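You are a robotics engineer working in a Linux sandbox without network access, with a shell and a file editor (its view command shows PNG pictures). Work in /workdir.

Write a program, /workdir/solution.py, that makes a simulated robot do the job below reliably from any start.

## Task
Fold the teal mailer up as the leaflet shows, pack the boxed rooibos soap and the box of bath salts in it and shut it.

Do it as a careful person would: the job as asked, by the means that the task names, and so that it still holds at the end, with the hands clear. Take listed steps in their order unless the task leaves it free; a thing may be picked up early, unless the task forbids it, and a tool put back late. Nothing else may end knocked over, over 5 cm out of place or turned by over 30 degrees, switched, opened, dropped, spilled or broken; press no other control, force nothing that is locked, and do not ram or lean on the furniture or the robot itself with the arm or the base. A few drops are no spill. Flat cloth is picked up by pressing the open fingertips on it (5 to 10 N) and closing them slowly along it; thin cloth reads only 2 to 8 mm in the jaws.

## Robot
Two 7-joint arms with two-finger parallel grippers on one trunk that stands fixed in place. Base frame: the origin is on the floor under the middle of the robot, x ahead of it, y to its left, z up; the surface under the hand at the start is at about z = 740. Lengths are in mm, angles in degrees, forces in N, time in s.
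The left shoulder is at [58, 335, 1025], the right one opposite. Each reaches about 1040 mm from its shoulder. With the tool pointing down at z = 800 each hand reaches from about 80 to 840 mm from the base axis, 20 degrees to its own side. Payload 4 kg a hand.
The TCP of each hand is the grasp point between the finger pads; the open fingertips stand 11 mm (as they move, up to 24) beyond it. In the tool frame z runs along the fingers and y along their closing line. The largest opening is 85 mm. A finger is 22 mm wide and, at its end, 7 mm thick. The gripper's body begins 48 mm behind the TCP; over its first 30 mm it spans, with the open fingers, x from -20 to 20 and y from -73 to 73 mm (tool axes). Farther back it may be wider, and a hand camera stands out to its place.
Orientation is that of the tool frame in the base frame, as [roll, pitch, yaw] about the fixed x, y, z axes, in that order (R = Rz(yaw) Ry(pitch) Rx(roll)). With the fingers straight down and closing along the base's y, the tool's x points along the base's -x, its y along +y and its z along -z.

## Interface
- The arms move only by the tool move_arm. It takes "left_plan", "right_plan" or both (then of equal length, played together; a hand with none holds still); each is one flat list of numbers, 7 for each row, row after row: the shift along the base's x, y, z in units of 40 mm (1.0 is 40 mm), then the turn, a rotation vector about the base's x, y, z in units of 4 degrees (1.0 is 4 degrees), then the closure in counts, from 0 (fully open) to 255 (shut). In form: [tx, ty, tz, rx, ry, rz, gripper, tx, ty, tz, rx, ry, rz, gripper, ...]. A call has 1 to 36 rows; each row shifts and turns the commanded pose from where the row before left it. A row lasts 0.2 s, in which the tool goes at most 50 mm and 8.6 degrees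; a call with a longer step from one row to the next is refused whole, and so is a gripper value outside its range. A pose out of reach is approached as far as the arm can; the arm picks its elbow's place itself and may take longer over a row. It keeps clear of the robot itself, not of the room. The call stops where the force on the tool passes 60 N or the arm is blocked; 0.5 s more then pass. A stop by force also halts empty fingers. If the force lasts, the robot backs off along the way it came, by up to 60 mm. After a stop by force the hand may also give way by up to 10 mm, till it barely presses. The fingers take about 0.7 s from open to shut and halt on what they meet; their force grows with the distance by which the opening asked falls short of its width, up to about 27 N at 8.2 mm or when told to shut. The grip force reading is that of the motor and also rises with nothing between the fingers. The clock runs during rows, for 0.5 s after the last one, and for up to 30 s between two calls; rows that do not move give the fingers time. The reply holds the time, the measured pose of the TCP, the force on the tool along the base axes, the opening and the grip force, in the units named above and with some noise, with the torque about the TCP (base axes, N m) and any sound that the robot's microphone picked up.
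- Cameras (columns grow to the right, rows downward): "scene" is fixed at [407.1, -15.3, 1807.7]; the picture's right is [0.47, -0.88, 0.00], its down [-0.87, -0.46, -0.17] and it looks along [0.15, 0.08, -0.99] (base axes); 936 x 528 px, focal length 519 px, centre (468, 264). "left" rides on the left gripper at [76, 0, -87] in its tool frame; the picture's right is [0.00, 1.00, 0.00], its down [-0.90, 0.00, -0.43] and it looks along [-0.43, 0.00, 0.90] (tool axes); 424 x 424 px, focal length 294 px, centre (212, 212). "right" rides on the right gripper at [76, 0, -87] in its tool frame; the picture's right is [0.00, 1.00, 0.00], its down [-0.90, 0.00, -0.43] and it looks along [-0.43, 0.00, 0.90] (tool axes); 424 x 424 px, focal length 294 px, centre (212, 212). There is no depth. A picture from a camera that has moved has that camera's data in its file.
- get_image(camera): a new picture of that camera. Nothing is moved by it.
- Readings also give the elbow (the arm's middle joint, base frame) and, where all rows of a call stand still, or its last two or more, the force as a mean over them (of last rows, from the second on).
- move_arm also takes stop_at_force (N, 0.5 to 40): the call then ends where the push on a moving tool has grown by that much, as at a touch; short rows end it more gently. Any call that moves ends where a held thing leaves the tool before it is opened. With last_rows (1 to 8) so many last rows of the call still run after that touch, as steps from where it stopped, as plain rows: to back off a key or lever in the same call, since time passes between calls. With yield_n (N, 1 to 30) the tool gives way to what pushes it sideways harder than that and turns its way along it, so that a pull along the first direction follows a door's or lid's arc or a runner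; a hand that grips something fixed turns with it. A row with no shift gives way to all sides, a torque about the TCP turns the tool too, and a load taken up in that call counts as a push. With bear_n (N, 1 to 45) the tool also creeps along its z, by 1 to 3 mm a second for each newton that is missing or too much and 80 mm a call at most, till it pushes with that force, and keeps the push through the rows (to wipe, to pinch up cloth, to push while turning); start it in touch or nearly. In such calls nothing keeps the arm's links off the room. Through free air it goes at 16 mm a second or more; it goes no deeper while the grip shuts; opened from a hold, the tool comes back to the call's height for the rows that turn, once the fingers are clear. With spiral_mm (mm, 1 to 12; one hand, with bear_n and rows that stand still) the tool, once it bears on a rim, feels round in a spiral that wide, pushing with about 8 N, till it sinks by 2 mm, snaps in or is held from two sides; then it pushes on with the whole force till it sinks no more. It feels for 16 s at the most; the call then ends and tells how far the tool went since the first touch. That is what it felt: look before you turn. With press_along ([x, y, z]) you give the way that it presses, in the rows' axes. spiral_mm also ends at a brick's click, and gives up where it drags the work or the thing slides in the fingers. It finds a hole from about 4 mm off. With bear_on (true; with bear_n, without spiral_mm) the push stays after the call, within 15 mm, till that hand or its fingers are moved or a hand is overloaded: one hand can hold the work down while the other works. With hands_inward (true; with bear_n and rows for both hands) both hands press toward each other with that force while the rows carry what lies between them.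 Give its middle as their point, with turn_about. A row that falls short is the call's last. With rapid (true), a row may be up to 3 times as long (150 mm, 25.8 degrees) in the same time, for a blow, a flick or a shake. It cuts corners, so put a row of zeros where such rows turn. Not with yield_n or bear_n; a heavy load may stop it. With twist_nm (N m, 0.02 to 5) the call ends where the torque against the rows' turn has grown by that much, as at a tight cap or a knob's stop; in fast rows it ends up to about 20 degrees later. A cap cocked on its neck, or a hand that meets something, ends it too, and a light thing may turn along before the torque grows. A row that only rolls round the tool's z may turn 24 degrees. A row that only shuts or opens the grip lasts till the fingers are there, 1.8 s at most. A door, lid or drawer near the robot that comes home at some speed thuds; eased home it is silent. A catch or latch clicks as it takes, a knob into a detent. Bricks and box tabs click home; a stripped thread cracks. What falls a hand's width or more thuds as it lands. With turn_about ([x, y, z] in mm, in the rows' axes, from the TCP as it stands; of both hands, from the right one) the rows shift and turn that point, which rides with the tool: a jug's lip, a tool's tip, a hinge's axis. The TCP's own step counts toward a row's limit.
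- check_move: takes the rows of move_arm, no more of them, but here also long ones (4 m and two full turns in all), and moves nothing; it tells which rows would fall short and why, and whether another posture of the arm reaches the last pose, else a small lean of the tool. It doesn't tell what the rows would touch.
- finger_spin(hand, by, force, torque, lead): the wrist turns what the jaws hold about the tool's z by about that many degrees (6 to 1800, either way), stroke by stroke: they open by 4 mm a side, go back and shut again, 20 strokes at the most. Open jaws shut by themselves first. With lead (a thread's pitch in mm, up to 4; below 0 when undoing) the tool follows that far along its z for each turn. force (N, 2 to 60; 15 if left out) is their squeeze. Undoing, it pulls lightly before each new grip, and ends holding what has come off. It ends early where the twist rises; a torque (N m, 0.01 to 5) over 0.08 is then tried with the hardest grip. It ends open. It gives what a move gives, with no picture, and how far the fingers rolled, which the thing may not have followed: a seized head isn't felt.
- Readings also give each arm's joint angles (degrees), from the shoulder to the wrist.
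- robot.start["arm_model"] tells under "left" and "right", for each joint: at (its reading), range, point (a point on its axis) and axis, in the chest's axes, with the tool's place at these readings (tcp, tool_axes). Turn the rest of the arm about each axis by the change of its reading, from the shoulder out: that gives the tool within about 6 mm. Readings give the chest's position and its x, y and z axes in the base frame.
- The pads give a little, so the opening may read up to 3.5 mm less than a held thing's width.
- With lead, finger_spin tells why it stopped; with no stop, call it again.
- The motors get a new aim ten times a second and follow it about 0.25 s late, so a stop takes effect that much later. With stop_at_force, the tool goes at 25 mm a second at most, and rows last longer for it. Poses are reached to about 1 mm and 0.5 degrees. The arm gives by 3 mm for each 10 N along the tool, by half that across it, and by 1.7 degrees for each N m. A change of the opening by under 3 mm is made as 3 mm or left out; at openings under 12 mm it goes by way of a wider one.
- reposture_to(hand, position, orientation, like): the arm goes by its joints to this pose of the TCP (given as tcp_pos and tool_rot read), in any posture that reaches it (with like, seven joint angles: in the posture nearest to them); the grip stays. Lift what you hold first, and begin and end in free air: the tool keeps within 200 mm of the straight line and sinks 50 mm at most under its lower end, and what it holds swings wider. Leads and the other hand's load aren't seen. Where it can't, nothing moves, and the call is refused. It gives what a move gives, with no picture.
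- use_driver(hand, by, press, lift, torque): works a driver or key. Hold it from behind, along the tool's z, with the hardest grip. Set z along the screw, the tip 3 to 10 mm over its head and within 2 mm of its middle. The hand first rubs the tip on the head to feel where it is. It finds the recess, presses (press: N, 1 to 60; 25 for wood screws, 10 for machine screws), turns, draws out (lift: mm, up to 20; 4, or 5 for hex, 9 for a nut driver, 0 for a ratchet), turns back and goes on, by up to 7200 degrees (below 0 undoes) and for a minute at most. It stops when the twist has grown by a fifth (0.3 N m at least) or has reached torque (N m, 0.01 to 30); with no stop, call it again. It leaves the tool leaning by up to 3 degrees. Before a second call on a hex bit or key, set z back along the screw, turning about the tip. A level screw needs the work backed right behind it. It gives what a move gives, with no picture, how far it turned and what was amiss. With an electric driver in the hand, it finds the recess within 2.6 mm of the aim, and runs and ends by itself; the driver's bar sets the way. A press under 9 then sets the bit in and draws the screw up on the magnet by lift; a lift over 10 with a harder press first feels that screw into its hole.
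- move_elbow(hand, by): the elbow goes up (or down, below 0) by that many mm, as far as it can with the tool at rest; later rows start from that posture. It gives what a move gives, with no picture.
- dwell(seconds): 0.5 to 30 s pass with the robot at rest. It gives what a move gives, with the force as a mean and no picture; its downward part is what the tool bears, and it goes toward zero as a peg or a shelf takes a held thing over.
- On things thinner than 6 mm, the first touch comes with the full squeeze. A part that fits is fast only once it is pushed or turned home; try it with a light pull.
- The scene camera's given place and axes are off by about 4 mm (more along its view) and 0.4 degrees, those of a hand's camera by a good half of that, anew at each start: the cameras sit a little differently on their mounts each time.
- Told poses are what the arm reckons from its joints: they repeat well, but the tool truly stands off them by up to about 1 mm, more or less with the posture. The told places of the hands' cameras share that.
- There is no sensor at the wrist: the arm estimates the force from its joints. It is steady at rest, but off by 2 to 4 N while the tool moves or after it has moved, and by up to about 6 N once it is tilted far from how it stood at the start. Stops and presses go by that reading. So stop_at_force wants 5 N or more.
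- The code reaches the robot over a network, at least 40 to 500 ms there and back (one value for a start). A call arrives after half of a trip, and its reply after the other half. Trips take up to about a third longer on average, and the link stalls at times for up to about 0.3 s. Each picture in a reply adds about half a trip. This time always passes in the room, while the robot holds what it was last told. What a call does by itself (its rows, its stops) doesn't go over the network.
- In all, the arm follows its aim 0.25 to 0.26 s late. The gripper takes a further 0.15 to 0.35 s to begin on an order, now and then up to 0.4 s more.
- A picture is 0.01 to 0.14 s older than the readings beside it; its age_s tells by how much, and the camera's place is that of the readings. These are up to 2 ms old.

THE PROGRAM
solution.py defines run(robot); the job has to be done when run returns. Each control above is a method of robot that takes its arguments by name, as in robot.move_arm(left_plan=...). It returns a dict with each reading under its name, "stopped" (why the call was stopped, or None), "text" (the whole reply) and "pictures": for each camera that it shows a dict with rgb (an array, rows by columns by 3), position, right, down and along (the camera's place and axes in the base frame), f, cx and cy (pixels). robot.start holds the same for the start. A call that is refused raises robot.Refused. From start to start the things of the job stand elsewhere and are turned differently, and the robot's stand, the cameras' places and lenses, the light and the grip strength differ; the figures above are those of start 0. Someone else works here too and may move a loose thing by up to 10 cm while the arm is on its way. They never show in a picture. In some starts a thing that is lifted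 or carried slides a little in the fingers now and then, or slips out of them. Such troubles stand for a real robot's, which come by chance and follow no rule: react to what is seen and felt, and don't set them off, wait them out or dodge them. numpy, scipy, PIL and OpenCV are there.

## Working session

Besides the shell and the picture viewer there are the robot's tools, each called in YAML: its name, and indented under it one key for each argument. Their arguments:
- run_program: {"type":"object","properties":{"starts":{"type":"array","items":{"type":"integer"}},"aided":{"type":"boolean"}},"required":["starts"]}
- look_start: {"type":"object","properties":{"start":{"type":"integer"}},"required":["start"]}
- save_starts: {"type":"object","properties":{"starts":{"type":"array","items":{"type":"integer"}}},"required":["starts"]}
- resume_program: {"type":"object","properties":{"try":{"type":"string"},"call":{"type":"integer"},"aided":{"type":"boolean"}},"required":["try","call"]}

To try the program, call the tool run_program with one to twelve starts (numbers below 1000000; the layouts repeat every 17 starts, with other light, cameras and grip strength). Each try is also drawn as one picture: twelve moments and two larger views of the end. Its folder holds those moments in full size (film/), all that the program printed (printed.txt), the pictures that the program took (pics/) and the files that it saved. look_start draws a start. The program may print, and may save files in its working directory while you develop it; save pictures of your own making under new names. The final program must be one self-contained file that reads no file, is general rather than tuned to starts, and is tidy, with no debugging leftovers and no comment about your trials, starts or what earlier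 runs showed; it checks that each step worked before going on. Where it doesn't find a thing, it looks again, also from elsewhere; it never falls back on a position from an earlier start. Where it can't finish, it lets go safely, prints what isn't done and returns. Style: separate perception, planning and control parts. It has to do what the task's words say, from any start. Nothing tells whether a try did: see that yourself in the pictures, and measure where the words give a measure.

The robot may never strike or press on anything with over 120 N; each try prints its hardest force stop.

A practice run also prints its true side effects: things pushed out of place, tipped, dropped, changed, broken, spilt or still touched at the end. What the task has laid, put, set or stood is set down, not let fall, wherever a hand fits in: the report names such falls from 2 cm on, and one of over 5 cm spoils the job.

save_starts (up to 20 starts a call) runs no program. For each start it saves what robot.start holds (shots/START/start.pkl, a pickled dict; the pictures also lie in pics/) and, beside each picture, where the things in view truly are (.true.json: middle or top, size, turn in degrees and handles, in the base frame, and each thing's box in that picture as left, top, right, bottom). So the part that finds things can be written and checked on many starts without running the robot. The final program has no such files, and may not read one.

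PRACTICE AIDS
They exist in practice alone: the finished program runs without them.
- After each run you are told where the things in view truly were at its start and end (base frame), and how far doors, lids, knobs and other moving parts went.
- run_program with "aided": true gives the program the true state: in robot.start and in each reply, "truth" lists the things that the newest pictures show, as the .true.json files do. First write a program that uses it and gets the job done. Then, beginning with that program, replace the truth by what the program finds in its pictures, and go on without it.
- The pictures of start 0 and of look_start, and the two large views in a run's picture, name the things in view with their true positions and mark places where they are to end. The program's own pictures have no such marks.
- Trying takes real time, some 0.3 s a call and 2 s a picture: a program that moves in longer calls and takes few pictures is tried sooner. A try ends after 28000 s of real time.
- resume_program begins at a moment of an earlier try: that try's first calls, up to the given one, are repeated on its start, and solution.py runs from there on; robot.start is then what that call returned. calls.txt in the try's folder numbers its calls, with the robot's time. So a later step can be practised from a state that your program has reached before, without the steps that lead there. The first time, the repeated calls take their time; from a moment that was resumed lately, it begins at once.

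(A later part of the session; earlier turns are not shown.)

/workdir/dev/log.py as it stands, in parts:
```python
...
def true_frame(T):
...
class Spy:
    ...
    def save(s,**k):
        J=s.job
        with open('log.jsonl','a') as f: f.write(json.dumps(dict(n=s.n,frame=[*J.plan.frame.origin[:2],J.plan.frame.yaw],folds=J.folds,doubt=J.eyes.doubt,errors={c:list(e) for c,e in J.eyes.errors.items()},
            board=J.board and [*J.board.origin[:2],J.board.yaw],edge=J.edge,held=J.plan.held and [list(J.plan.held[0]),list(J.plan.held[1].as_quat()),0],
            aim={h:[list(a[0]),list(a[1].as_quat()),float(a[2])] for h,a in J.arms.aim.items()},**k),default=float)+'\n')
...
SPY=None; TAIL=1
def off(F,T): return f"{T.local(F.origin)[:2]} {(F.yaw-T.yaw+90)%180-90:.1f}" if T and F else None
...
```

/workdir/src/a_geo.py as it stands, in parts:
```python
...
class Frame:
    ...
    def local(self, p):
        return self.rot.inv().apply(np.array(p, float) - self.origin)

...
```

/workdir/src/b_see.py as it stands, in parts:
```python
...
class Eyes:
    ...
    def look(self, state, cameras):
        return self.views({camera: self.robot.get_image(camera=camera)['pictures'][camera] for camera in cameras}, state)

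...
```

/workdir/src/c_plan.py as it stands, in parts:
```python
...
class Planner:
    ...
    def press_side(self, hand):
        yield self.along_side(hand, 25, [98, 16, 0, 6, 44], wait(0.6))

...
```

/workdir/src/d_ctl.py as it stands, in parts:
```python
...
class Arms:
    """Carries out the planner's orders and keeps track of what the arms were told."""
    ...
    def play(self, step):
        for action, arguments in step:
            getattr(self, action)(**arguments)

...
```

```bash
cd /workdir && sed -n 214,228p src/c_plan.py; cat mk.sh dev/resume.py dev/log.py dev/x5.py dev/res.py dev/sum.sh dev/show.sh
```

```text
    # A side is creased at its far end, pinched there and stood up, then rolled over the ears till its tabs click home.

    def crease_side(self, hand, push):
        s, holder = SIDE[hand], OTHER[hand]

        def on_end(a, force=0, r=61.5, lift=0):
            lean = -a / 4
            out, normal = vec(s * cos(a), 0, sin(a)), vec(-s * sin(a), 0, cos(a))
            point = vec(168 * s, -3, 1.5 + min(1.5, a / 15)) + r * out - 1.5 * normal
            tip = point + 11 * vec(s * cos(lean), 0, -sin(lean)) - 2 * vec(s * sin(lean), 0, cos(lean))
            tip[2] = max(tip[2], -0.7) + lift
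            return self.push(hand, self.frame.pose(tip, tool(side=s * lean, yaw=-270 * s)), -force * out + min(1.5, a / 3) * normal)

        yield go({hand: [on_end(0, r=70, lift=60), on_end(0, r=70, lift=8), 20, on_end(0, r=70, lift=-1.5)]})
#!/bin/bash
cd /workdir
if [ "$1" = final ]; then cat src/a_geo.py src/b_see.py src/c_plan.py src/d_ctl.py > solution.py
else cat src/a_geo.py src/b_see.py src/c_plan.py src/d_ctl.py dev/model.py dev/resume.py dev/log.py "$@" > solution.py; fi
python3 -m py_compile solution.py; date
RESUME={'call': 62, 'n': 62, 'frame': [466.0000575463472, 190.5051846202488, -89.35259351743615], 'folds': {'front': 73, 'back': 67, 'lid': 0, 'left back ear': 84, 'left front ear': 84, 'right back ear': 84, 'right front ear': 84, 'right inner': 39, 'right outer': 42}, 'doubt': 0.07, 'errors': {'scene': [2.531073663873975, -2.360547792809371, -3.1025077010826156, -0.09715954851569569, 0.06467161272594024, -0.13874270372434366], 'left': [-1.450373135573392, -0.5672264852295418, -0.41798291502599, 0.07991267506492145, 0.1557601988783668, -0.17801824337982297], 'right': [-1.1049049918715397, -2.6885360606351596, -0.18610689859303536, -0.0907001803140007, 0.057623324874432044, -0.10663353033679952]}, 'board': [424.0, -242.0, 84], 'edge': 292.0, 'held': [[461.59095567757316, 226.6867533802659, 769.4307140791431], [-0.694444250234197, -0.702335704249927, 0.10998916390993543, -0.11123904743756381], 0], 'aim': {'left': [[462.95340800003817, 289.47786497540136, 809.4799012226175], [-0.7031005851661216, -0.7110904071488079, -4.354172955095879e-17, -4.3052494055116095e-17], 16.49142186674085], 'right': [[439.77524743566175, 33.2485342010462, 896.7576826853334], [0.9990322773305289, 0.0056442800825388115, -0.00024643459044337515, -0.04361869122428898], 50.0]}, 'stopped':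 False}

# ---- development aids
import json,sys,pickle,time,os
np.set_printoptions(precision=1,suppress=True,linewidth=200)
MID={'front ear':(121.2,-89.2),'back ear':(121.2,89.2),'outer wall':(130,0),'wall top':(164.8,0),'inner wall':(199.1,0),'lid wing':(110.3,180.1),'lid':(0,179.5),'tuck flap':(0,264.9),'front wall':(0,-90.4),'back wall':(0,90.6)}
def true_frame(T):
    M={'front wall':(0,-59),'back wall':(0,59),'left outer wall':(-98.2,0),'right outer wall':(98.2,0)}
    a=[];b=[]
    for n,p in M.items():
        if 'teal mailer '+n in T: a.append(p); b.append(T['teal mailer '+n]['pivot'][:2])
    if 'teal mailer' in T: a.append((0,0)); b.append(T['teal mailer']['centre'][:2])
    for n,t in T.items():
        if 'now' in t and t['centre'][2]<742.5 and n.startswith('teal'):
            k=n[12:]; sg=-1 if 'left' in k else 1; c=MID[k.replace('left ','').replace('right ','')]
            a.append((sg*c[0],c[1])); b.append(t['centre'][:2])
    if len(a)<2: return None
    a=np.array(a)@[1,1j]; b=np.array(b)@[1,1j]; r=np.sum((b-b.mean())*np.conj(a-a.mean())); r/=abs(r); o=b.mean()-r*a.mean()
    return Frame(o.real,o.imag,np.degrees(np.angle(r)))
class Spy:
    def __init__(s,robot):
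        s.robot=robot; s.Refused=robot.Refused; s.start=dict(robot.start); s.n=RESUME['call'] if RESUME else 0; s.job=None; s.truth={}; s.note(robot.start); s.was=None
        if 'left_tcp_pos' not in s.start: s.start.update(robot.dwell(seconds=0.5)); s.n+=1
        if 'arm_model' not in s.start: s.start['arm_model']=ARM_MODEL
    def note(s,r):
        if r.get('truth'): s.truth={x['name']:x for x in r['truth']}
    def save(s,**k):
        J=s.job
        with open('log.jsonl','a') as f: f.write(json.dumps(dict(n=s.n,frame=[*J.plan.frame.origin[:2],J.plan.frame.yaw],folds=J.folds,doubt=J.eyes.doubt,errors={c:list(e) for c,e in J.eyes.errors.items()},
            board=J.board and [*J.board.origin[:2],J.board.yaw],edge=J.edge,held=J.plan.held and [list(J.plan.held[0]),list(J.plan.held[1].as_quat()),0],
            aim={h:[list(a[0]),list(a[1].as_quat()),float(a[2])] for h,a in J.arms.aim.items()},**k),default=float)+'\n')
    def tell(s,r,hands):
        J=s.job; A=J.arms; F=J.plan.frame; old=A.state; A.state=r; i=F.rot.inv()
        for h in hands:
            print(f"   #{s.n} t={r['time_s']} {h[0]}",F.local(A.tip(h)),'e',i.apply(A.measured(h)[0]-A.aim[h][0]),'F',i.apply(r[h+'_contact_force']),'w',A.opening(h),np.round(r[h+'_joint angles']).astype(int))
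        A.state=old
        extra=[l[:200] for l in r['text'].split('\n') if l and not l.startswith(('left_','right_','chest','time_s','left joints','right joints','stops so far'))]
        if extra: print('  TXT',s.n,extra)
    def move_arm(s,**k):
        s.n+=1; r=s.robot.move_arm(**k); s.tell(r,[h for h in HANDS if h+'_plan' in k]); s.save(stopped=bool(r['stopped'])); return r
    def reposture_to(s,**k):
        s.n+=1; r=s.robot.reposture_to(**k); print('   reposture'); s.tell(r,[k['hand']]); return r
    def move_elbow(s,**k):
        s.n+=1; r=s.robot.move_elbow(**k); s.tell(r,[k['hand']]); return r
    def get_image(s,camera):
        s.n+=1; r=s.robot.get_image(camera=camera); s.note(r)
        s.save(cam=camera,truth=r.get('truth'),state={k:v for k,v in s.job.arms.state.items() if k.startswith(('left_','right_'))}); return r
    def __getattr__(s,k): return getattr(s.robot,k)
    def angles(s):
        sh=lambda n:''.join(w[0] for w in n.split()[2:]) if n.split()[2]!='lid' else 'lid'
        return ' '.join(f"{sh(n)}={t['now']:.0f}" for n,t in sorted(s.truth.items()) if 'now' in t and n.startswith('teal') and abs(t['now'])>1.5)
SPY=None; TAIL=1
def off(F,T): return f"{T.local(F.origin)[:2]} {(F.yaw-T.yaw+90)%180-90:.1f}" if T and F else None
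NAMES={'soap':'boxed rooibos soap','salts':'box of bath salts'}
def spy_on():
    g=globals()
    def wrap(name,after):
        f=g[name]
        def w(*a,**k):
            t=time.process_time(); r=f(*a,**k); print('  ',name,after(r,*a,**k),'%.1fs'%(time.process_time()-t)); return r
        g[name]=w
    wrap('fit_mailer',lambda r,v,F,*a:f"{[x.camera[0] for x in v]} was {off(F,true_frame(SPY.truth))} now {off(r[0],true_frame(SPY.truth))} share {r[1]:.2f} moved {off(r[0],F)}")
    wrap('search',lambda r,*a,**k:'%.2f'%r[1])
    wrap('fold_seen',lambda r,v,F,folds,name,least:f"{name} {r}")
    def cf(name):
        t=SPY.truth.get(NAMES[name]); return t and Frame(*t['centre'][:2],t['yaw'])
    wrap('find_carton',lambda r,v,name,al:f"{name} {r and r.origin[:2]} err {off(r,cf(name))}")
    wrap('fit_carton',lambda r,v,name,F,foot:f"{name} foot {foot} err {off(r[0],cf(name))} share {r[1]:.2f}")
    def held(r,v,name,foot,rot):
        t=SPY.truth.get(NAMES[name]); return f"{r[0]} share {r[1]:.2f} true {t and (rot.inv().apply(t['centre']-foot)-[0,0,t['size'][2]/2],t['tilt'])}"
    wrap('fit_held',held)
    wrap('find_board',lambda r,v:r and (r.origin[:2],r.yaw))
    play=Arms.play
    def p(s,step):
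        print('step',getattr(step,'__name__','-'),f'#{SPY.n}'); return play(s,step)
    Arms.play=p
    look=Eyes.look
    def l(s,state,cams):
        r=look(s,state,cams); F=SPY.job.plan.frame
        print(f'  see #{SPY.n}',SPY.angles(),[(n,F.local(SPY.truth[m]['centre']),round(SPY.truth[m]['yaw']-F.yaw),SPY.truth[m]['tilt']) for n,m in NAMES.items() if m in SPY.truth and 'left outer' in SPY.job.folds]); return r
    Eyes.look=l
    init=Job.__init__
    def i(s,robot):
        init(s,robot); SPY.job=s
        if RESUME and 'aim' in RESUME:
            R=RESUME; s.plan.frame=Frame(*R['frame']); s.folds=R['folds']; s.eyes.doubt=R['doubt']; s.eyes.errors={c:np.array(e) for c,e in R['errors'].items()}
            s.board=R['board'] and Frame(*R['board']); s.edge=R['edge']; pose=lambda a:(np.array(a[0]),Rot.from_quat(a[1]),a[2]); s.plan.held=R['held'] and pose(R['held'])
            s.arms.aim={h:pose(a) for h,a in R['aim'].items()}
            if R.get('stopped'): s.arms.settle(HANDS)
    Job.__init__=i
    stages=Job.stages
    Job.stages=lambda s:(g['custom'](s,stages(s)) if 'custom' in g else stages(s))
_run=run
def run(robot):
    global SPY
    SPY=Spy(robot); spy_on(); out=sys.stdout; sys.stdout=open('dev.txt','w',buffering=1)
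    try: _run(SPY)
    finally: sys.stdout=out; print(''.join(open('dev.txt').readlines()[-TAIL:])[:160*TAIL])
TAIL=14
import itertools
def custom(job, stages):
    def t():
        A=job.arms; F=job.plan.frame; keep=A.aim['left']
        def see():
            v=job.look('scene','right'); print('true',off(true_frame(SPY.truth),F))
        o=[x[1] for x in job.plan.roll_side('right')]
        A.move(**o[0]); see()
        rows=A.rows('right',o[1]['right']); mv=Arms.move
        def once(s,**k):
            Arms.move=lambda s,**k:None
            mv(s,**k); Arms.move=mv
        once(A,right=rows); SPY.tell(A.state,['left']); see()
    return [('t',t)]
Arms.let_go=lambda s:None
"""usage: res.py [try call] : writes dev/resume.py"""
import sys,json,os
R=None
if len(sys.argv)>1:
    t,c=sys.argv[1],int(sys.argv[2]); R=dict(call=c)
    L=[json.loads(l) for l in open(f'/workdir/runs/{t}/log.jsonl')]; A=[l for l in L if l['n']<=c]; B=[l for l in L if l['n']>c]
    R.update({k:v for k,v in A[-1].items() if k not in('truth','state')})
    if B and 'cam' in A[-1]: R.update({k:B[0][k] for k in('frame','folds','doubt','errors','board')})
open('/workdir/dev/resume.py','w').write(f'RESUME={R!r}\n'); print(R and {k:R[k] for k in('n','frame','folds')})
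#!/bin/bash
# sum.sh run : steps, looks and texts
awk '/^step/{printf "%s ", $2; next} /^   #/{next} /fit_mailer/{ if(ENVIRON["FM"]) print "\n"$0; next} /search|fold_seen .* None|reposture|row 1.\]$/{next} /^  see/{print "\n"$0; next} {print "\n"$0}' /workdir/runs/$1/dev.txt | sed -E 's/ +/ /g; s/\[ /[/g; s/array//g' | grep -v '^ *$' | cut -c1-${W:-210}
#!/bin/bash
# usage: show.sh run from-pattern lines
awk -v pat="$2" '$0~pat{p=1} p' /workdir/runs/$1/dev.txt | sed -E 's/ t=[0-9.]+//; s/ +/ /g; s/\[ /[/g; s/array//g' | cut -c1-${W:-150} | head -${3:-40}
```

```bash
cd /workdir && cat src/b_see.py
```

```text
# ---------------------------------------------------------------- shapes

CARD = 3.0
BOARD = vec(130, 180, 8)
CARTONS = {'soap': ('orange', vec(82, 52, 19)), 'salts': ('green', vec(100, 46, 18))}


def dense(corners, step=5.0):
    """Points along the rim of a polygon."""
    corners = np.array(corners, float)
    return np.vstack([np.linspace(a, b, int(np.linalg.norm(b - a) / step) + 1, endpoint=False)
                      for a, b in zip(corners, np.roll(corners, -1, 0))])


def lay_out():
    """The blank's panels: their parent, the way out from the crease, the crease's distance and the rim."""
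    def across(half):
        return half + [(-x, y) for x, y in half[::-1]]

    tuck = [(82.5, 236.6)] + [(60.5 + 22 * cos(a), 271 + 22 * sin(a)) for a in range(0, 91, 15)]
    notch = [(11 * cos(a), 11 * sin(a) - 121.5) for a in (0, 30, 60)]
    ear = [(95, 119.5), (123, 117.5), (149.5, 104), (149.5, 66), (146, 62), (95, 62)]
    wing = [(87.3, 124), (100, 128.5), (110, 136), (125, 153), (141, 177), (141, 211), (87.3, 229)]
    panels = {'floor': (None, (0, 1), 0, across([(98.2, -59), (98.2, 59)])),
              'front': ('floor', (0, -1), 59, across([(95, -59), (95, -121.5)] + notch)),
              'back': ('floor', (0, 1), 59, across([(95, 59), (95, 122)])),
              'lid': ('back', (0, 1), 122, across([(87.3, 122), (87.3, 236.6)])),
              'tuck': ('lid', (0, 1), 236.6, across(tuck))}
    for side, s in SIDE.items():
        for name, parent, crease, rim in (
                ('front ear', 'front', 95, [(x, -y) for x, y in ear]), ('back ear', 'back', 95, ear), ('wing', 'lid', 87.3, wing),
                ('outer', 'floor', 98.2, [(98.2, -60), (161.3, -60), (161.3, 60), (98.2, 60)]),
                ('top', side + ' outer', 161.3, [(161.3, -57), (168, -57), (168, 57), (161.3, 57)]),
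                ('inner', side + ' top', 168, [(168, -56.5), (229.5, -53), (229.5, 53), (168, 56.5)])):
            panels[f'{side} {name}'] = parent, (s, 0), crease, [(s * x, y) for x, y in rim]
    return {name: (parent, vec(*out, 0), crease, dense([(x, y, CARD / 2) for x, y in rim]))
            for name, (parent, out, crease, rim) in panels.items()}


PANELS = lay_out()


def mailer_faces(frame, folds, eye):
    """The rims of those faces of the mailer that are turned toward eye; folds gives the creases' angles."""
    placed, faces = {None: (frame.rot.as_matrix(), frame.origin)}, []
    for name, (parent, out, crease, rim) in PANELS.items():
        rot, shift = placed[parent]
        if folds.get(name):
            pivot = out * crease + UP * CARD / 2
            step = Rot.from_rotvec(np.cross(out, UP) * np.radians(folds[name])).as_matrix()
            rot, shift = rot @ step, shift + rot @ (pivot - step @ pivot)
        placed[name] = rot, shift
        points, normal = rim @ rot.T + shift, rot[:, 2]
        faces.append(points + normal * np.sign(normal @ (eye - points[0])) * CARD / 2)
    return faces


def block_faces(foot, rot, size):
    """The rims of the top and the sides of a block; foot is the middle of its underside."""
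    ring = size[:2] / 2 * np.array([(1, 1), (-1, 1), (-1, -1), (1, -1)])
    low, high = ([(x, y, z) for x, y in ring] for z in (0, size[2]))
    return [foot + rot.apply(dense(face, 3)) for face in [high] + [[low[k - 1], low[k], high[k], high[k - 1]] for k in range(4)]]


# ---------------------------------------------------------------- perception

CAMERAS = {'scene': (4.0, 0.4), 'left': (2.5, 0.25), 'right': (2.5, 0.25)}
HUES = {'teal': (158, 205, 0.27), 'green': (85, 158, 0.2), 'orange': (5, 27, 0.27), 'wood': (27, 50, 0.2)}
CELL = 4.0
GRID = np.stack(np.meshgrid(np.arange(100, 1100, CELL), np.arange(-650, 750, CELL), indexing='ij'), -1)


def disc(radius):
    return cv2.getStructuringElement(cv2.MORPH_ELLIPSE, (2 * int(radius) + 1,) * 2)


def grown(mask, radius):
    return cv2.dilate(mask.astype(np.uint8), disc(radius)) > 0


def closed(mask, radius):
    return ~grown(~grown(mask, radius), radius)


def opened(mask, radius):
    return grown(~grown(~mask, radius), radius)


def filled(mask):
    """Every patch of a mask, filled out to its convex hull."""
    result = np.zeros(mask.shape, np.uint8)
    for rim in cv2.findContours(closed(mask, 2).astype(np.uint8), cv2.RETR_EXTERNAL, cv2.CHAIN_APPROX_SIMPLE)[0]:
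        cv2.fillConvexPoly(result, cv2.convexHull(rim), 1)
    return result > 0


def robot_balls(state):
    """Balls (centre, radius) that cover both arms."""
    balls = []
    for hand in HANDS:
        tcp, elbow = np.array(state[hand + '_tcp_pos']), np.array(state[hand + '_elbow'])
        rot = Rot.from_euler('xyz', state[hand + '_tool_rot'], degrees=True)
        half, wrist = state[hand + '_opening'] / 2, tcp - rot.apply(310 * UP)
        parts = [((x, s * y, z), r) for s in (-1, 1) for x in (-5, 5)
                 for y, z, r in ((half + 4, tip_reach(2 * half) - 5, 10), (half + 5, 5, 11), (half + 8, -8, 14), (half * 0.8 + 16, -24, 20),
                                 (half * 0.5 + 30, -42, 24), (half * 0.2 + 42, -60, 24))]
        parts += [((0, 0, -66), 26), ((76, 0, -100), 30), ((40, 0, -115), 30), ((0, 0, -105), 42)]
        balls += [(tcp + rot.apply(p), r) for p, r in parts]
        for a, b, r in ((tcp - rot.apply(140 * UP), wrist, 58), (wrist, elbow, 78), (elbow, SHOULDER[hand], 90)):
            balls += [(p, r) for p in np.linspace(a, b, 12)]
    return balls


class View:
    """A picture with its camera's place, sorted into colours; free marks what the robot doesn't hide."""

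    def __init__(self, camera, picture, state, error):
        self.camera = camera
        self.told = np.array(picture['position'], float), np.array([picture[k] for k in ('right', 'down', 'along')], float)
        self.focal, self.centre = picture['f'], vec(picture['cx'], picture['cy']) - 0.5
        rgb = cv2.GaussianBlur(np.asarray(picture['rgb'], np.float32), (0, 0), 0.7)
        self.shape = rgb.shape[:2]
        self.correct(error)
        self.free = ~self.cover(robot_balls(state))
        plain = (np.ptp(rgb, axis=2) < 0.25 * rgb[..., 1]) & (rgb[..., 1] > 70)
        if plain.mean() > 0.02:
            white = np.median(rgb[plain] / rgb[plain][:, 1:2], axis=0)
            rgb = rgb / white
        hue, depth, value = cv2.split(cv2.cvtColor(rgb + 6, cv2.COLOR_RGB2HSV))
        self.colours = {name: (hue > low) & (hue < high) & (depth > least) for name, (low, high, least) in HUES.items()}
        self.colours['pale'] = (depth < 0.14) & (value > 0.5 * np.percentile(value, 90))

    def correct(self, error):
        """Take the camera to sit off its told place by error (mm and degrees, in its own axes)."""
        self.error = error
        self.eye = self.told[0] + error[:3] @ self.told[1]
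        self.axes = Rot.from_rotvec(np.radians(error[3:])).as_matrix() @ self.told[1]

    def project(self, points):
        p = (points - self.eye) @ self.axes.T
        depth = np.maximum(p[..., 2], 10)
        return self.centre + self.focal * p[..., :2] / depth[..., None], depth

    def sample(self, image, pixels):
        return map_coordinates(np.asarray(image, np.float32), [pixels[..., 1], pixels[..., 0]], order=1)

    def draw(self, faces):
        mask = np.zeros(self.shape, np.uint8)
        for face in faces:
            pixels, depth = self.project(face)
            if (depth > 10).sum() > 2:
                cv2.fillPoly(mask, [np.round(pixels[depth > 10] * 16).astype(np.int32)], 1, shift=4)
        return mask > 0

    def cover(self, balls):
        rims = []
        for centre, radius in balls:
            ray = centre - self.eye
            if np.linalg.norm(ray) > radius + 5:
                across = np.linalg.svd(ray[None])[2][1:]
                rims.append(centre + radius * np.array([(cos(a), sin(a)) for a in range(0, 360, 20)]) @ across)
        return self.draw(rims)

    def from_above(self, image, height):
        """An image as it lies on the grid at a height over the table, zero where the robot hides it."""
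        pixels, depth = self.project(np.dstack([GRID, np.full(GRID.shape[:2], TABLE + height)]))
        return self.sample(image * self.free, pixels) * (depth > 10)


def search(evidence, outline, yaws, band=4):
    """Where a flat shape best covers the positive evidence on the grid, with negative evidence round it.
    outline(yaw) gives its faces about the origin. Returns its frame and the share that is borne out."""
    reach = int(max(np.linalg.norm(face[:, :2], axis=1).max() for face in outline(yaws[0])) / CELL) + band + 2
    evidence = cv2.copyMakeBorder(np.clip(evidence, -1, 1).astype(np.float32), *[reach] * 4, cv2.BORDER_CONSTANT, value=0)
    best = None, -np.inf
    for yaw in yaws:
        shape = np.zeros((2 * reach + 1,) * 2, np.uint8)
        for face in outline(yaw):
            cv2.fillPoly(shape, [np.round((face[:, 1::-1] / CELL + reach) * 16).astype(np.int32)], 1, shift=4)
        around = grown(shape, band) & (shape == 0)
        scores = cv2.matchTemplate(evidence, (0.5 * shape / shape.sum() - 0.5 * around / around.sum()).astype(np.float32), cv2.TM_CCORR)
        at = np.unravel_index(scores.argmax(), scores.shape)
        if scores[at] > best[1]:
            best = Frame(*GRID[at], yaw), scores[at]
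    return best


def align(views, masks, shape, spread, scales=(8, 3, 1.2)):
    """Fit a shape's outline to the rims of masks. shape(x, view) gives its faces for the unknowns x, which are
    near zero within spread. Returns x and the share of the visible outline that then lies on the rims."""
    fields = [(distance_transform_edt(~m) - distance_transform_edt(m) + m - 0.5).astype(np.float32) for m in masks]
    x = np.zeros(len(spread))

    def outline(view):
        faces = shape(x, view)
        pixels, depth = view.project(np.vstack(faces))
        slit = max(1, min(8, 2.5 * view.focal / np.median(depth)))
        rim = grown(~closed(view.draw(faces), slit), 2) & ~grown(~view.free, 2)
        rim[:4] = rim[-4:] = rim[:, :4] = rim[:, -4:] = False
        return (view.sample(rim, pixels) > 0.5) & (depth > 40)

    def gaps(x):
        found = []
        for view, field, keep in zip(views, fields, kept):
            pixels, depth = view.project(np.vstack(shape(x, view))[keep])
            pixels = np.clip(pixels, 0, np.array(view.shape[::-1]) - 1)
            found.append(view.sample(field, pixels) / np.maximum(view.focal / depth, 1))
        return np.concatenate(found)

    for scale in scales:
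        kept = [outline(view) for view in views]
        if sum(map(np.sum, kept)) < 25:
            return x, 0.0
        for _ in range(4):
            gap = gaps(x)
            slope = np.array([(gaps(x + d) - gap) / d.sum() for d in np.diag(np.minimum(spread, 1) * 0.2)]).T
            weight = 1 / (1 + (gap / scale) ** 2) ** 2 / (4 * scale)
            x = x - np.linalg.solve((slope.T * weight) @ slope + np.diag(1 / spread ** 2), slope.T @ (weight * gap) + x / spread ** 2)
    return x, np.mean(abs(gaps(x)) < 2.5)


def votes(views, wanted, height, against=None):
    """The views' evidence on the grid: positive where they show a wanted colour, negative where they show another."""
    total = 0
    for view in views:
        yes = np.any([view.colours[c] for c in wanted], 0)
        no = ~yes if against is None else np.any([view.colours[c] for c in against], 0)
        total = total + view.from_above(yes * 1.0 - no, height)
    return total


def rectangle(size):
    return lambda yaw: block_faces(np.zeros(3), turn('z', yaw), size)[:1]


def find_blank(views):
    frame, score = search(votes(views, ['teal'], CARD), lambda yaw: [turn('z', yaw).apply(p[3]) for p in PANELS.values()], range(-270, 90, 3))
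    return frame if score > 0.5 else None


def find_mailer(view, near, folds):
    """Search the scene camera's view for the partly folded mailer."""
    def outline(yaw):
        faces = mailer_faces(Frame(*near.origin[:2], yaw), folds, view.eye)
        return [view.eye + (face - view.eye) * (TABLE - view.eye[2]) / (face[:, 2:] - view.eye[2]) - near.origin for face in faces]

    evidence = np.where(np.linalg.norm(GRID - near.origin[:2], axis=2) < 420, votes([view], ['teal'], 0), -1)
    return search(evidence, outline, near.yaw + np.arange(-45, 46, 3))[0]


def fit_mailer(views, frame, folds, spread, doubt=1.0):
    """Refine the mailer's frame (within spread) along with its folds and the cameras' errors (the scene camera's
    within doubt times their usual size). Returns the frame and the share of the outline that agrees with it."""
    errors = [view.error for view in views]

    def shape(x, view):
        k = views.index(view)
        view.correct(errors[k] + x[3 + len(folds):].reshape(-1, 6)[k])
        return mailer_faces(frame.moved(*x[:3]), dict(zip(folds, x[3:3 + len(folds)] + list(folds.values()))), view.eye)

    loose = [1 if angle == 90 or name == 'lid' else 4 for name, angle in folds.items()]
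    spread = np.concatenate([spread, loose] + [np.repeat(CAMERAS[view.camera], 3) * (doubt if view.camera == 'scene' else 1) for view in views])
    x, share = align(views, [closed(view.colours['teal'], 1) for view in views], shape, spread)
    return frame.moved(*x[:3]), share


def fold_seen(views, frame, folds, name, least):
    """The angle of a fold where the pictures show it to be under least, else None."""
    angles, against = np.append(np.arange(least, -5, -10)[::-1], np.arange(least + 5, 101, 5)), []
    for angle in angles:
        area = 0
        for view in views:
            shape = view.draw(mailer_faces(frame, {**folds, name: angle}, view.eye))
            wrong = np.where(shape, view.colours['pale'], view.colours['teal']) & view.free
            area += wrong.sum() * (np.linalg.norm(frame.origin - view.eye) / view.focal) ** 2
        against.append(area)
    against = np.array(against)
    return angles[against.argmin()] if against[angles >= least].min() - against.min() > 400 else None


def find_board(views):
    frame, score = search(votes(views, ['wood', 'orange', 'green'], BOARD[2], ['pale', 'teal']), rectangle(BOARD), range(0, 180, 4))
    return frame if score > 0.4 else None


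def table_edge(views):
    """How far ahead the table top begins."""
    top = np.clip(votes(views, ['pale', 'teal'], 0), -1, 1)[:, abs(GRID[0, :, 1] - 100) < 400].sum(1)
    return GRID[np.argmax(np.cumsum(-top[:150])), 0, 0]


def footprint(frame):
    """The part of the grid that the folded mailer stands on."""
    cells = frame.local(np.dstack([GRID, GRID[..., 0]]).reshape(-1, 3))
    return (abs(cells[:, :2]) < (100, 61)).all(1).reshape(GRID.shape[:2])


def carton_mask(view, colour, faces, margin):
    """The coloured rim of a carton with the label inside it, as far as it lies near these faces."""
    near = grown(view.draw(faces), min(40, margin * view.focal / np.linalg.norm(faces[0].mean(0) - view.eye)))
    mask = opened(view.colours[colour] & near & view.free, view.camera != 'scene')
    hull = np.zeros(view.shape, np.uint8)
    if mask.any():
        cv2.fillConvexPoly(hull, cv2.convexHull(cv2.findNonZero(mask.astype(np.uint8))), 1)
    return hull > 0


def find_carton(views, name, allowed):
    """Search the allowed part of the grid for a carton that lies flat. Returns its frame, or None."""
    colour, size = CARTONS[name]
    evidence = sum(view.from_above(2.0 * filled(view.colours[colour] & view.free) - 1, size[2] + 4) for view in views)
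    frame, score = search(np.where(allowed, evidence, -1), rectangle(size), range(0, 180, 5), band=3)
    return frame if score > 0.55 else None


def fit_carton(views, name, frame, foot):
    """Refine the frame of a carton that lies foot above the table. Returns it and the share that agrees."""
    colour, size = CARTONS[name]

    def shape(x, view=None):
        at = frame.moved(*x)
        return block_faces(at.origin + foot * UP, at.rot, size)

    x, share = align(views, [carton_mask(view, colour, shape((0, 0, 0)), 9) for view in views], shape, vec(10, 10, 8), (4, 1.5))
    return frame.moved(*x), share


def fit_held(view, name, foot, rot):
    """How far a held carton has slid along its length and upward, and how far it is tipped."""
    colour, size = CARTONS[name]

    def shape(x, view=None):
        return block_faces(foot + rot.apply((x[0], 0, x[1])), rot * turn('y', x[2]), size)

    return align([view], [carton_mask(view, colour, shape((0, 0, 0)), 14)], shape, vec(8, 3, 4), (6, 3, 1.5))


class Eyes:
    """Takes pictures, and learns from the flat blank how the cameras sit on their mounts."""

    def __init__(self, robot):
        self.robot = robot
        self.errors = {camera: np.zeros(6) for camera in CAMERAS}
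        self.doubt = 1.0

    def views(self, pictures, state):
        return [View(camera, picture, state, self.errors[camera]) for camera, picture in pictures.items()]

    def look(self, state, cameras):
        return self.views({camera: self.robot.get_image(camera=camera)['pictures'][camera] for camera in cameras}, state)

    def calibrate(self, views, frame, folds, spread):
        """frame is where the fingers take the blank to be; returns it as the cameras amend it."""
        for view in views:
            view.correct(np.zeros(6))
        frame = fit_mailer(views, frame, folds, spread)[0]
        self.errors.update({view.camera: view.error for view in views})
        self.doubt = 0.07
        return frame
```

```bash
cd /workdir && ls runs | tail -30; W=170 dev/show.sh 063_start179 'step clamp_ears' 45; echo; W=170 dev/show.sh 063_start178 'step clamp_ears' 22;  echo; W=170 dev/show.sh 063_start176 'step clamp_ears' 18
```

```text
054_start2
055_start0
055_start1
055_start4
055_start5
056_start4
057_start4
058_start0
058_start2
058_start4
058_start5
058_start6
058_start7
059_start4
060_start0
060_start5
061_start2
061_start4
062_start103
062_start121
063_start173
063_start176
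063_start177
063_start178
063_start179
063_start181
064_start177
065_start177
066_start177
067_start176
step clamp_ears #60
 #61 l [-100.7 -0.4 68.7] e [-1.7 -0.5 -0.5] F [-0.3 -0.7 1.1] w 68.8 [33 36 41 113 -33 44 -63]
 #62 l [-100.4 -0.4 47.8] e [-1.4 1.4 2.7] F [-0.8 -0.5 7.2] w 17.5 [32 37 39 114 -35 41 -62]
step roll_side #62
 #63 r [106.9 6.4 71.5] e [-0. -0.4 0.7] F [2.4 0.6 2.4] w 80.6 [7 59 -39 129 3 -49 0]
 #64 r [78.7 18.2 61.6] e [0.2 -0.5 1.1] F [0.3 -0.9 3.4] w 45.6 [38 45 -19 119 -36 -36 3]
 #65 r [92.9 25.1 33.9] e [-2. -0. 5.9] F [1.2 -1. 9.2] w 9.9 [66 49 5 101 -105 -33 51]
 #66 l [-100. -2.2 69.2] e [-1. -0.2 -0.8] F [-0.2 -0.3 -1.6] w 15.2 [34 34 41 113 -32 45 -64]
step press_side #66
 #67 r [93.1 25.3 18.9] e [-5.9 6.1 31.5] F [4.1 0.4 48.6] w 9.5 [67 51 6 101 -102 -32 45]
step ease_side #67
 #68 r [95. 24.1 22.6] e [0. -0.8 0.7] F [0.9 -0. -1.8] w 9.1 [66 50 5 101 -104 -32 49]
step press_side #68
 #69 r [94.6 24.7 19.9] e [-4.5 5.6 32.3] F [6. -2.7 45.8] w 9.5 [68 51 7 101 -102 -31 45]
step ease_side #69
 #70 r [95.1 24.1 22.8] e [0. -0.8 0.9] F [0.7 0.7 0.8] w 9.1 [66 50 4 101 -105 -33 49]
step press_side #70
 #71 r [94.8 24.6 18.9] e [-4.2 5.7 31.5] F [5.2 -1.1 46.9] w 9.5 [68 51 7 101 -103 -31 46]
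step ease_side #71
 #72 r [94.4 24.5 23.8] e [-0.7 -0.5 1.9] F [0.7 -0.4 -0.1] w 9.1 [66 50 5 100 -105 -33 50]
step press_side #72
 #73 r [94.4 24.4 18.8] e [-4.6 5.4 31.3] F [4.8 -2.1 46.1] w 9.5 [68 51 7 101 -102 -31 45]
step ease_side #73
 #74 r [93.6 24.6 25.3] e [-1.4 -0.3 3.4] F [1.5 -1.5 2.1] w 9.5 [66 50 4 100 -105 -33 50]
 TXT 74 ['heard: click, click']
step press_side #74
 #75 r [93.9 24.5 17.1] e [-5.1 5.6 29.8] F [3.5 0.5 41.3] w 9.5 [68 51 7 101 -103 -31 45]
step leave_side #75
 #76 r [93.7 24.7 33.5] e [-0.9 -0.4 3.4] F [0.8 1. -0.9] w 24.7 [66 49 5 100 -106 -33 52]
step slide #76
 #77 l [-141. -20.2 99. ] e [-1.1 -0.2 -1. ] F [1.6 1. 1. ] w 0.0 [31 29 44 115 -28 47 -61]
 #77 r [93.5 24.9 35. ] e [-1.5 -0.3 3.1] F [1.3 1.1 -0.9] w 9.5 [66 49 5 100 -107 -33 52]
 #78 l [-281. -3.2 129.1] e [-1. -0.2 -1. ] F [0.3 -1.1 -0.6] w 85.1 [16 38 42 93 -29 60 -56]
 #78 r [348.2 -1.4 203.5] e [-1.8 -1.4 3.4] F [0.5 0.5 -1.1] w 44.5 [0 17 -23 111 -152 -33 139]
 reposture
 #79 r [370. -44.7 239. ] e [20.1 -35.3 41. ] F [1.3 0.7 -0.7] w 44.5 [-22 30 -52 87 24 74 147]
 see #82 bw=88 fw=88 lbe=85 lfe=82 lid=-5 []
 fit_mailer ['s', 'l', 'r'] was [1.8 -8. ] -0.4 now [3.3 2.5] 0.0 share 0.89 moved [1.4 10.5] 0.4 0.8s
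step pinch_front #82
 #83 r [99.2 -45.5 98.7] e [-1. -0.4 -1.3] F [1.7 0.7 1.3] w 44.5 [55 46 40 82 -42 62 -25]
 #84 r [99.5 -44.3 99.9] e [-0.5 0.7 -0.2] F [-0.1 1. 1. ] w 44.5 [49 43 27 82 -32 57 -31]
 TXT 84 ['right hand out of reach, approached as far as the arm can: row 1']
 #85 r [13.8 -58.6 31.7] e [-0.1 0.4 -0.2] F [1.2 0.2 0. ] w 2.7 [55 52 32 83 -54 51 -90]
step leave_front #85
 #86 r [14.2 -58.8 94.5] e [0.2 0.2 -0.5] F [0.7 0.6 0.1] w 23.9 [57 48 36 81 -50 58 -95]

step clamp_ears #60
 #61 l [-98.9 0.4 68.1] e [0.1 0.4 -1.2] F [-0.4 -0. 1.6] w 69.3 [31 38 39 106 -32 47 -65]
 #62 l [-98.9 -0.5 47.8] e [0. 1.5 3.1] F [0.5 1.3 10.1] w 15.7 [30 40 38 107 -33 45 -64]
step roll_side #62
 #63 r [106.3 5.9 71.1] e [-0.4 -0.8 0.3] F [1.4 0.1 0. ] w 80.3 [-10 80 -69 123 159 48 -133]
 #64 r [77.1 17.6 61.5] e [-1.5 -1. 1. ] F [3.4 -0.1 0.9] w 46.1 [9 69 -66 114 131 63 -133]
 #65 r [94.6 23.8 33.9] e [-0.5 -1.3 5.9] F [2.9 -2.5 10. ] w 11.3 [28 68 -59 95 106 79 -125]
 #66 l [-99. -2.8 68.3] e [0. -0.6 -1.4] F [-0. 0.8 0.5] w 14.8 [31 37 39 106 -31 48 -66]
step press_side #66
 #67 r [95.1 25.1 17.3] e [-5.5 5.7 32. ] F [4.2 0.4 48.3] w 9.6 [28 70 -58 96 108 79 -128]
 TXT 67 ['heard: click, click']
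step leave_side #67
 #68 r [93.3 24.1 29.4] e [-1.2 -0.7 -0.5] F [1.8 0.1 -1.2] w 24.9 [28 69 -59 95 105 78 -125]
step slide #68
 #69 l [-139.7 -20. 98.5] e [0.4 0.1 -1.5] F [-0.3 -0.1 1.2] w 0.0 [28 33 42 108 -28 50 -63]
 #69 r [94.2 24. 31.3] e [-0.8 -1.1 -0.4] F [0.7 -0.4 -0.5] w 9.6 [28 69 -60 95 106 79 -124]
 #70 l [-280.2 -3.3 129. ] e [-0.2 -0.3 -1.1] F [-0.3 -0.3 1.8] w 85.3 [16 38 42 93 -28 60 -56]
 #70 r [349.1 -1.6 199.5] e [-0.8 -1.5 -0.5] F [0.6 1. 0.6] w 44.1 [-34 48 -89 110 75 69 -78]
 reposture
 #71 r [370.6 -44.6 238.6] e [20.6 -35.2 40.6] F [1.3 0.1 0.1] w 44.4 [-21 30 -52 87 24 75 146]
 see #74 bw=91 fw=91 lbe=81 lfe=82 lid=-6 []
 fit_mailer ['s', 'l', 'r'] was [1. 4.1] -0.3 now [3.6 2.7] -0.1 share 0.96 moved [2.6 -1.4] 0.2 0.7s

step clamp_ears #60
 #61 l [-100.1 0.8 68.7] e [-1.1 0.8 -0.6] F [-0.8 0.6 -0.5] w 69.2 [34 36 41 112 -33 44 -64]
 #62 l [-100.1 0.5 48. ] e [-1.1 2.3 2.9] F [0.1 -0.7 7.1] w 17.2 [32 37 39 114 -35 41 -62]
step roll_side #62
 #63 r [105.9 9.5 74.8] e [-1.2 2.9 3.9] F [2.6 -1.9 4.9] w 81.2 [18 52 -22 128 14 -49 -21]
 #64 r [76.2 19. 63. ] e [-2.8 1. 1.7] F [-2.2 -1.1 1.6] w 52.0 [52 43 0 119 -22 -29 -18]
 TXT 64 ['stopped in row 4 (right hand): the held thing left the tool; the commanded pose is now the measured one']
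 #65 r [79.1 18. 61.1] e [0.1 -0.2 0. ] F [-1.7 -0.4 1.9] w 51.2 [51 43 0 120 -22 -30 -18]
 #66 r [95.2 23.6 27.8] e [0.2 -1.3 -0.1] F [-2.1 -2.6 1.6] w 6.8 [93 60 51 102 -27 14 -43]
 #67 l [-100.2 -1.4 69.5] e [-0.2 -0.2 0. ] F [-1.2 0.8 -1.2] w 16.4 [34 34 41 113 -32 45 -65]
step press_side #67
 #68 r [97.7 21. 13.7] e [-5.5 3.2 25.9] F [0.2 -3.5 46.9] w 7.2 [91 59 47 104 -28 10 -42]
step ease_side #68
 #69 r [95. 24.2 22.2] e [0. -0.8 0.3] F [-2.3 -3.8 1. ] w 6.4 [93 61 51 102 -27 13 -43]
step press_side #69
 #70 r [96.6 22.7 14.2] e [-6.7 4.7 26.2] F [-0.5 -3.1 45.8] w 6.8 [91 59 47 104 -27 9 -42]
step ease_side #70
 #71 r [94.6 24.2 22.8] e [-0.3 -0.8 0.8] F [-0.5 -1.9 0.5] w 5.6 [93 61 50 102 -27 12 -43]
```

```bash
cd /workdir && cp -r src old/src_067 && cat > dev/x6.py <<'EOF'
TAIL=30
def custom(job, stages):
    def t():
        A=job.arms; F=job.plan.frame; P=job.plan
        def see():
            v=job.look('scene','right','left'); T=SPY.truth
            print('true',off(true_frame(T),F), ' '.join(f"{n[12:]}={t['now']:.1f}" for n,t in sorted(T.items()) if 'now' in t and n.startswith('teal') and abs(t['now'])>1.5))
            for n in ('right inner wall','right wall top','right outer wall','front wall','back wall','right front ear','right back ear'):
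                t=T.get('teal mailer '+n)
                if t: print('   ',n,true_frame(T).local(t['centre']), true_frame(T).local(t['pivot']))
        see()
        job.play(P.press_side('right') ); see()
    return [('t',t)]
Arms.let_go=lambda s:None
EOF
python3 dev/res.py 063_start179 66; ./mk.sh dev/x6.py
```

```text
{'n': 66, 'frame': [466.01758755322453, 191.20889659107715, -89.79923375096477], 'folds': {'front': 73, 'back': 67, 'lid': 0, 'left back ear': 84, 'left front ear': 84, 'right back ear': 84, 'right front ear': 84, 'right inner': 39, 'right outer': 42}}
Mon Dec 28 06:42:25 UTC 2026
```

resume_program:
  try: "063_start179"
  call: 66
  aided: true

```text
start 179: the program ran to its end; ended at 187 s after 7 calls; force stops 0; side effects: gift mailer right side is still touched; gift mailer right roll is still touched; gift mailer right inner is still touched; picture: runs/068_start179/film.png
truly, at the start (base frame, mm): teal mailer middle [478.0, 96.0, 741.0], turned -107.0 degrees; boxed rooibos soap middle [383.0, -211.0, 757.0], turned -129.0 degrees; teal mailer inside top [482.0, 95.0, 743.0], turned -107.0 degrees; box of bath salts middle [455.0, -269.0, 757.0], turned -129.0 degrees; toiletries board middle [419.0, -240.0, 744.0], turned -129.0 degrees; teal mailer front wall middle [391.0, 122.0, 741.0], turned to 0.0 degrees (shut 90.0, open 0.0); teal mailer right inner wall middle [420.0, -95.0, 741.0], turned to 0.0 degrees (shut 90.0, open 0.0); teal mailer back wall middle [565.0, 70.0, 741.0], turned to -0.0 degrees (shut 90.0, open 0.0); teal mailer left front ear middle [427.0, 238.0, 741.0], turned to -0.0 degrees (shut 90.0, open 0.0); teal mailer left outer wall middle [515.0, 220.0, 741.0], turned to -0.0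 degrees (shut 90.0, open 0.0); teal mailer right front ear middle [357.0, 6.0, 741.0], turned to -0.0 degrees (shut 90.0, open 0.0); teal mailer right outer wall middle [440.0, -29.0, 741.0], turned to -0.0 degrees (shut 90.0, open 0.0); teal mailer right wall top middle [430.0, -62.0, 741.0], turned to 0.0 degrees (shut 90.0, open 0.0); teal mailer left wall top middle [525.0, 254.0, 741.0], turned to 0.0 degrees (shut 90.0, open 0.0); teal mailer left back ear middle [598.0, 186.0, 741.0], turned to 0.0 degrees (shut 90.0, open 0.0); teal mailer right back ear middle [528.0, -46.0, 741.0], turned to 0.0 degrees (shut 90.0, open 0.0)
truly, at the end (base frame, mm): teal mailer middle [471.0, 193.0, 744.0], turned -90.0 degrees; boxed rooibos soap middle [383.0, -211.0, 757.0], turned -129.0 degrees; teal mailer inside top [475.0, 193.0, 745.0], turned -90.0 degrees; box of bath salts middle [455.0, -269.0, 757.0], turned -129.0 degrees; teal mailer right inner wall middle [472.0, 100.0, 776.0], turned to 110.0 degrees (shut 90.0, open 0.0); teal mailer right outer wall middle [472.0, 94.0, 773.0], turned to 90.0 degrees (shut 90.0, open 0.0); teal mailer right wall top middle [472.0, 97.0, 806.0], turned to 70.1 degrees (shut 90.0, open 0.0); teal mailer left front ear middle [437.0, 290.0, 776.0], turned to 82.7 degrees (shut 90.0, open 0.0); teal mailer left back ear middle [503.0, 290.0, 775.0], turned to 85.0 degrees (shut 90.0, open 0.0); teal mailer left lid wing middle [534.0, 301.0, 867.0], turned to -1.3 degrees (shut 90.0, open 0.0); teal mailer left outer wall middle [470.0, 323.0, 747.0], turned to 0.0 degrees (shut 90.0, open 0.0); teal mailer right lid wing middle [536.0, 81.0, 862.0], turned to -1.4 degrees (shut 90.0, open 0.0); teal mailer left wall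 top middle [470.0, 358.0, 747.0], turned to -0.0 degrees (shut 90.0, open 0.0); teal mailer back wall middle [529.0, 193.0, 775.0], turned to 91.3 degrees (shut 90.0, open 0.0); teal mailer front wall middle [412.0, 192.0, 775.0], turned to 89.5 degrees (shut 90.0, open 0.0); teal mailer lid middle [534.0, 191.0, 864.0], turned to -6.9 degrees (shut 90.0, open 0.0)
truly, parts that move: teal mailer front wall turns from 90 (shut) to 0 (open) degrees: 0 at the start, 0 to 136.6 on the way, 89.5 at the end; teal mailer right inner wall turns from 90 (shut) to 0 (open) degrees: 0 at the start, 0 to 123.7 on the way, 110 at the end; teal mailer back wall turns from 90 (shut) to 0 (open) degrees: -0 at the start, -0 to 134.5 on the way, 91.3 at the end; teal mailer left front ear turns from 90 (shut) to 0 (open) degrees: -0 at the start, -3.3 to 146.2 on the way, 82.7 at the end; teal mailer left outer wall turns from 90 (shut) to 0 (open) degrees: -0 at the start, -0 to 2.1 on the way, 0 at the end; teal mailer right front ear turns from 90 (shut) to 0 (open) degrees: -0 at the start, -3.3 to 144.8 on the way, 89.9 at the end; teal mailer right outer wall turns from 90 (shut) to 0 (open) degrees: -0 at the start, -0.1 to 90.5 on the way, 90 at the end; teal mailer right wall top turns from 90 (shut) to 0 (open) degrees: 0 at the start, -1.6 to 70.1 on the way, 70.1 at the end
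  see #69 bw=91 fw=90 lbe=85 lfe=83 lid=-7 riw=121 row=90 rwt=59 []
true [-1.8  4. ] 0.9 back wall=91.4 front wall=89.5 left back ear=85.1 left front ear=82.7 lid=-7.2 right inner wall=120.9 right outer wall=90.4 right wall top=58.6
    right inner wall [92.   0.2 37. ] [92.   0.2 68. ]
    right wall top [95.   0.1 66. ] [98.   0.1 64. ]
    right outer wall [98.   0.1 33. ] [98.   0.1  1. ]
    front wall [ -0.1 -59.   33. ] [ -0.1 -59.    2. ]
    back wall [ 0.1 58.  34. ] [ 0.1 59.   2. ]
step press_side #69
   #70 t=186.5 r [93.4 25.4 18.7] e [-5.6  6.2 31.3] F [ 3.7  0.1 48.6] w 9.5 [  67   51    6  101 -102  -31   45]
  see #73 bw=91 fw=90 lbe=85 lfe=83 lid=-7 riw=110 row=90 rwt=70 []
true [-2.  5.] 0.4 back wall=91.3 front wall=89.5 left back ear=85.0 left front ear=82.7 lid=-6.9 right inner wall=110.0 right outer wall=90.0 right wall top=70.1
    right inner wall [93.2  0.1 36. ] [93.2  0.1 67. ]
    right wall top [96.2  0.1 66. ] [100.2   0.   64. ]
    right outer wall [99.2  0.  33. ] [98.2  0.   1. ]
    front wall [  0.6 -59.   35. ] [ -0.4 -59.    4. ]
    back wall [ 0.8 58.  35. ] [-0.2 59.   4. ]
The mailer is folded, packed and shut.
```

```bash
cd /workdir && ls runs/068_start179/pics runs/068_start179/film; python3 -c "
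from PIL import Image
import glob
f=sorted(glob.glob('runs/068_start179/pics/*.png'))
print(f)
ims=[Image.open(x) for x in f if 'scene' not in x][-2:]
W=Image.new('RGB',(848*2,848))
for i,m in enumerate(ims): W.paste(m.resize((848,848),Image.LANCZOS),(848*i,0))
W.save('/tmp/v.png')"
```

```text
runs/068_start179/film:
00_0s.png
01_12s.png
02_27s.png
03_49s.png
04_62s.png
05_82s.png
06_102s.png
07_118s.png
08_138s.png
09_169s.png
10_183s.png
11_187s.png

runs/068_start179/pics:
089_scene.json
089_scene.png
090_right.json
090_right.png
091_left.json
091_left.png
093_scene.json
093_scene.png
094_right.json
094_right.png
095_left.json
095_left.png
['runs/068_start179/pics/089_scene.png', 'runs/068_start179/pics/090_right.png', 'runs/068_start179/pics/091_left.png', 'runs/068_start179/pics/093_scene.png', 'runs/068_start179/pics/094_right.png', 'runs/068_start179/pics/095_left.png']
```

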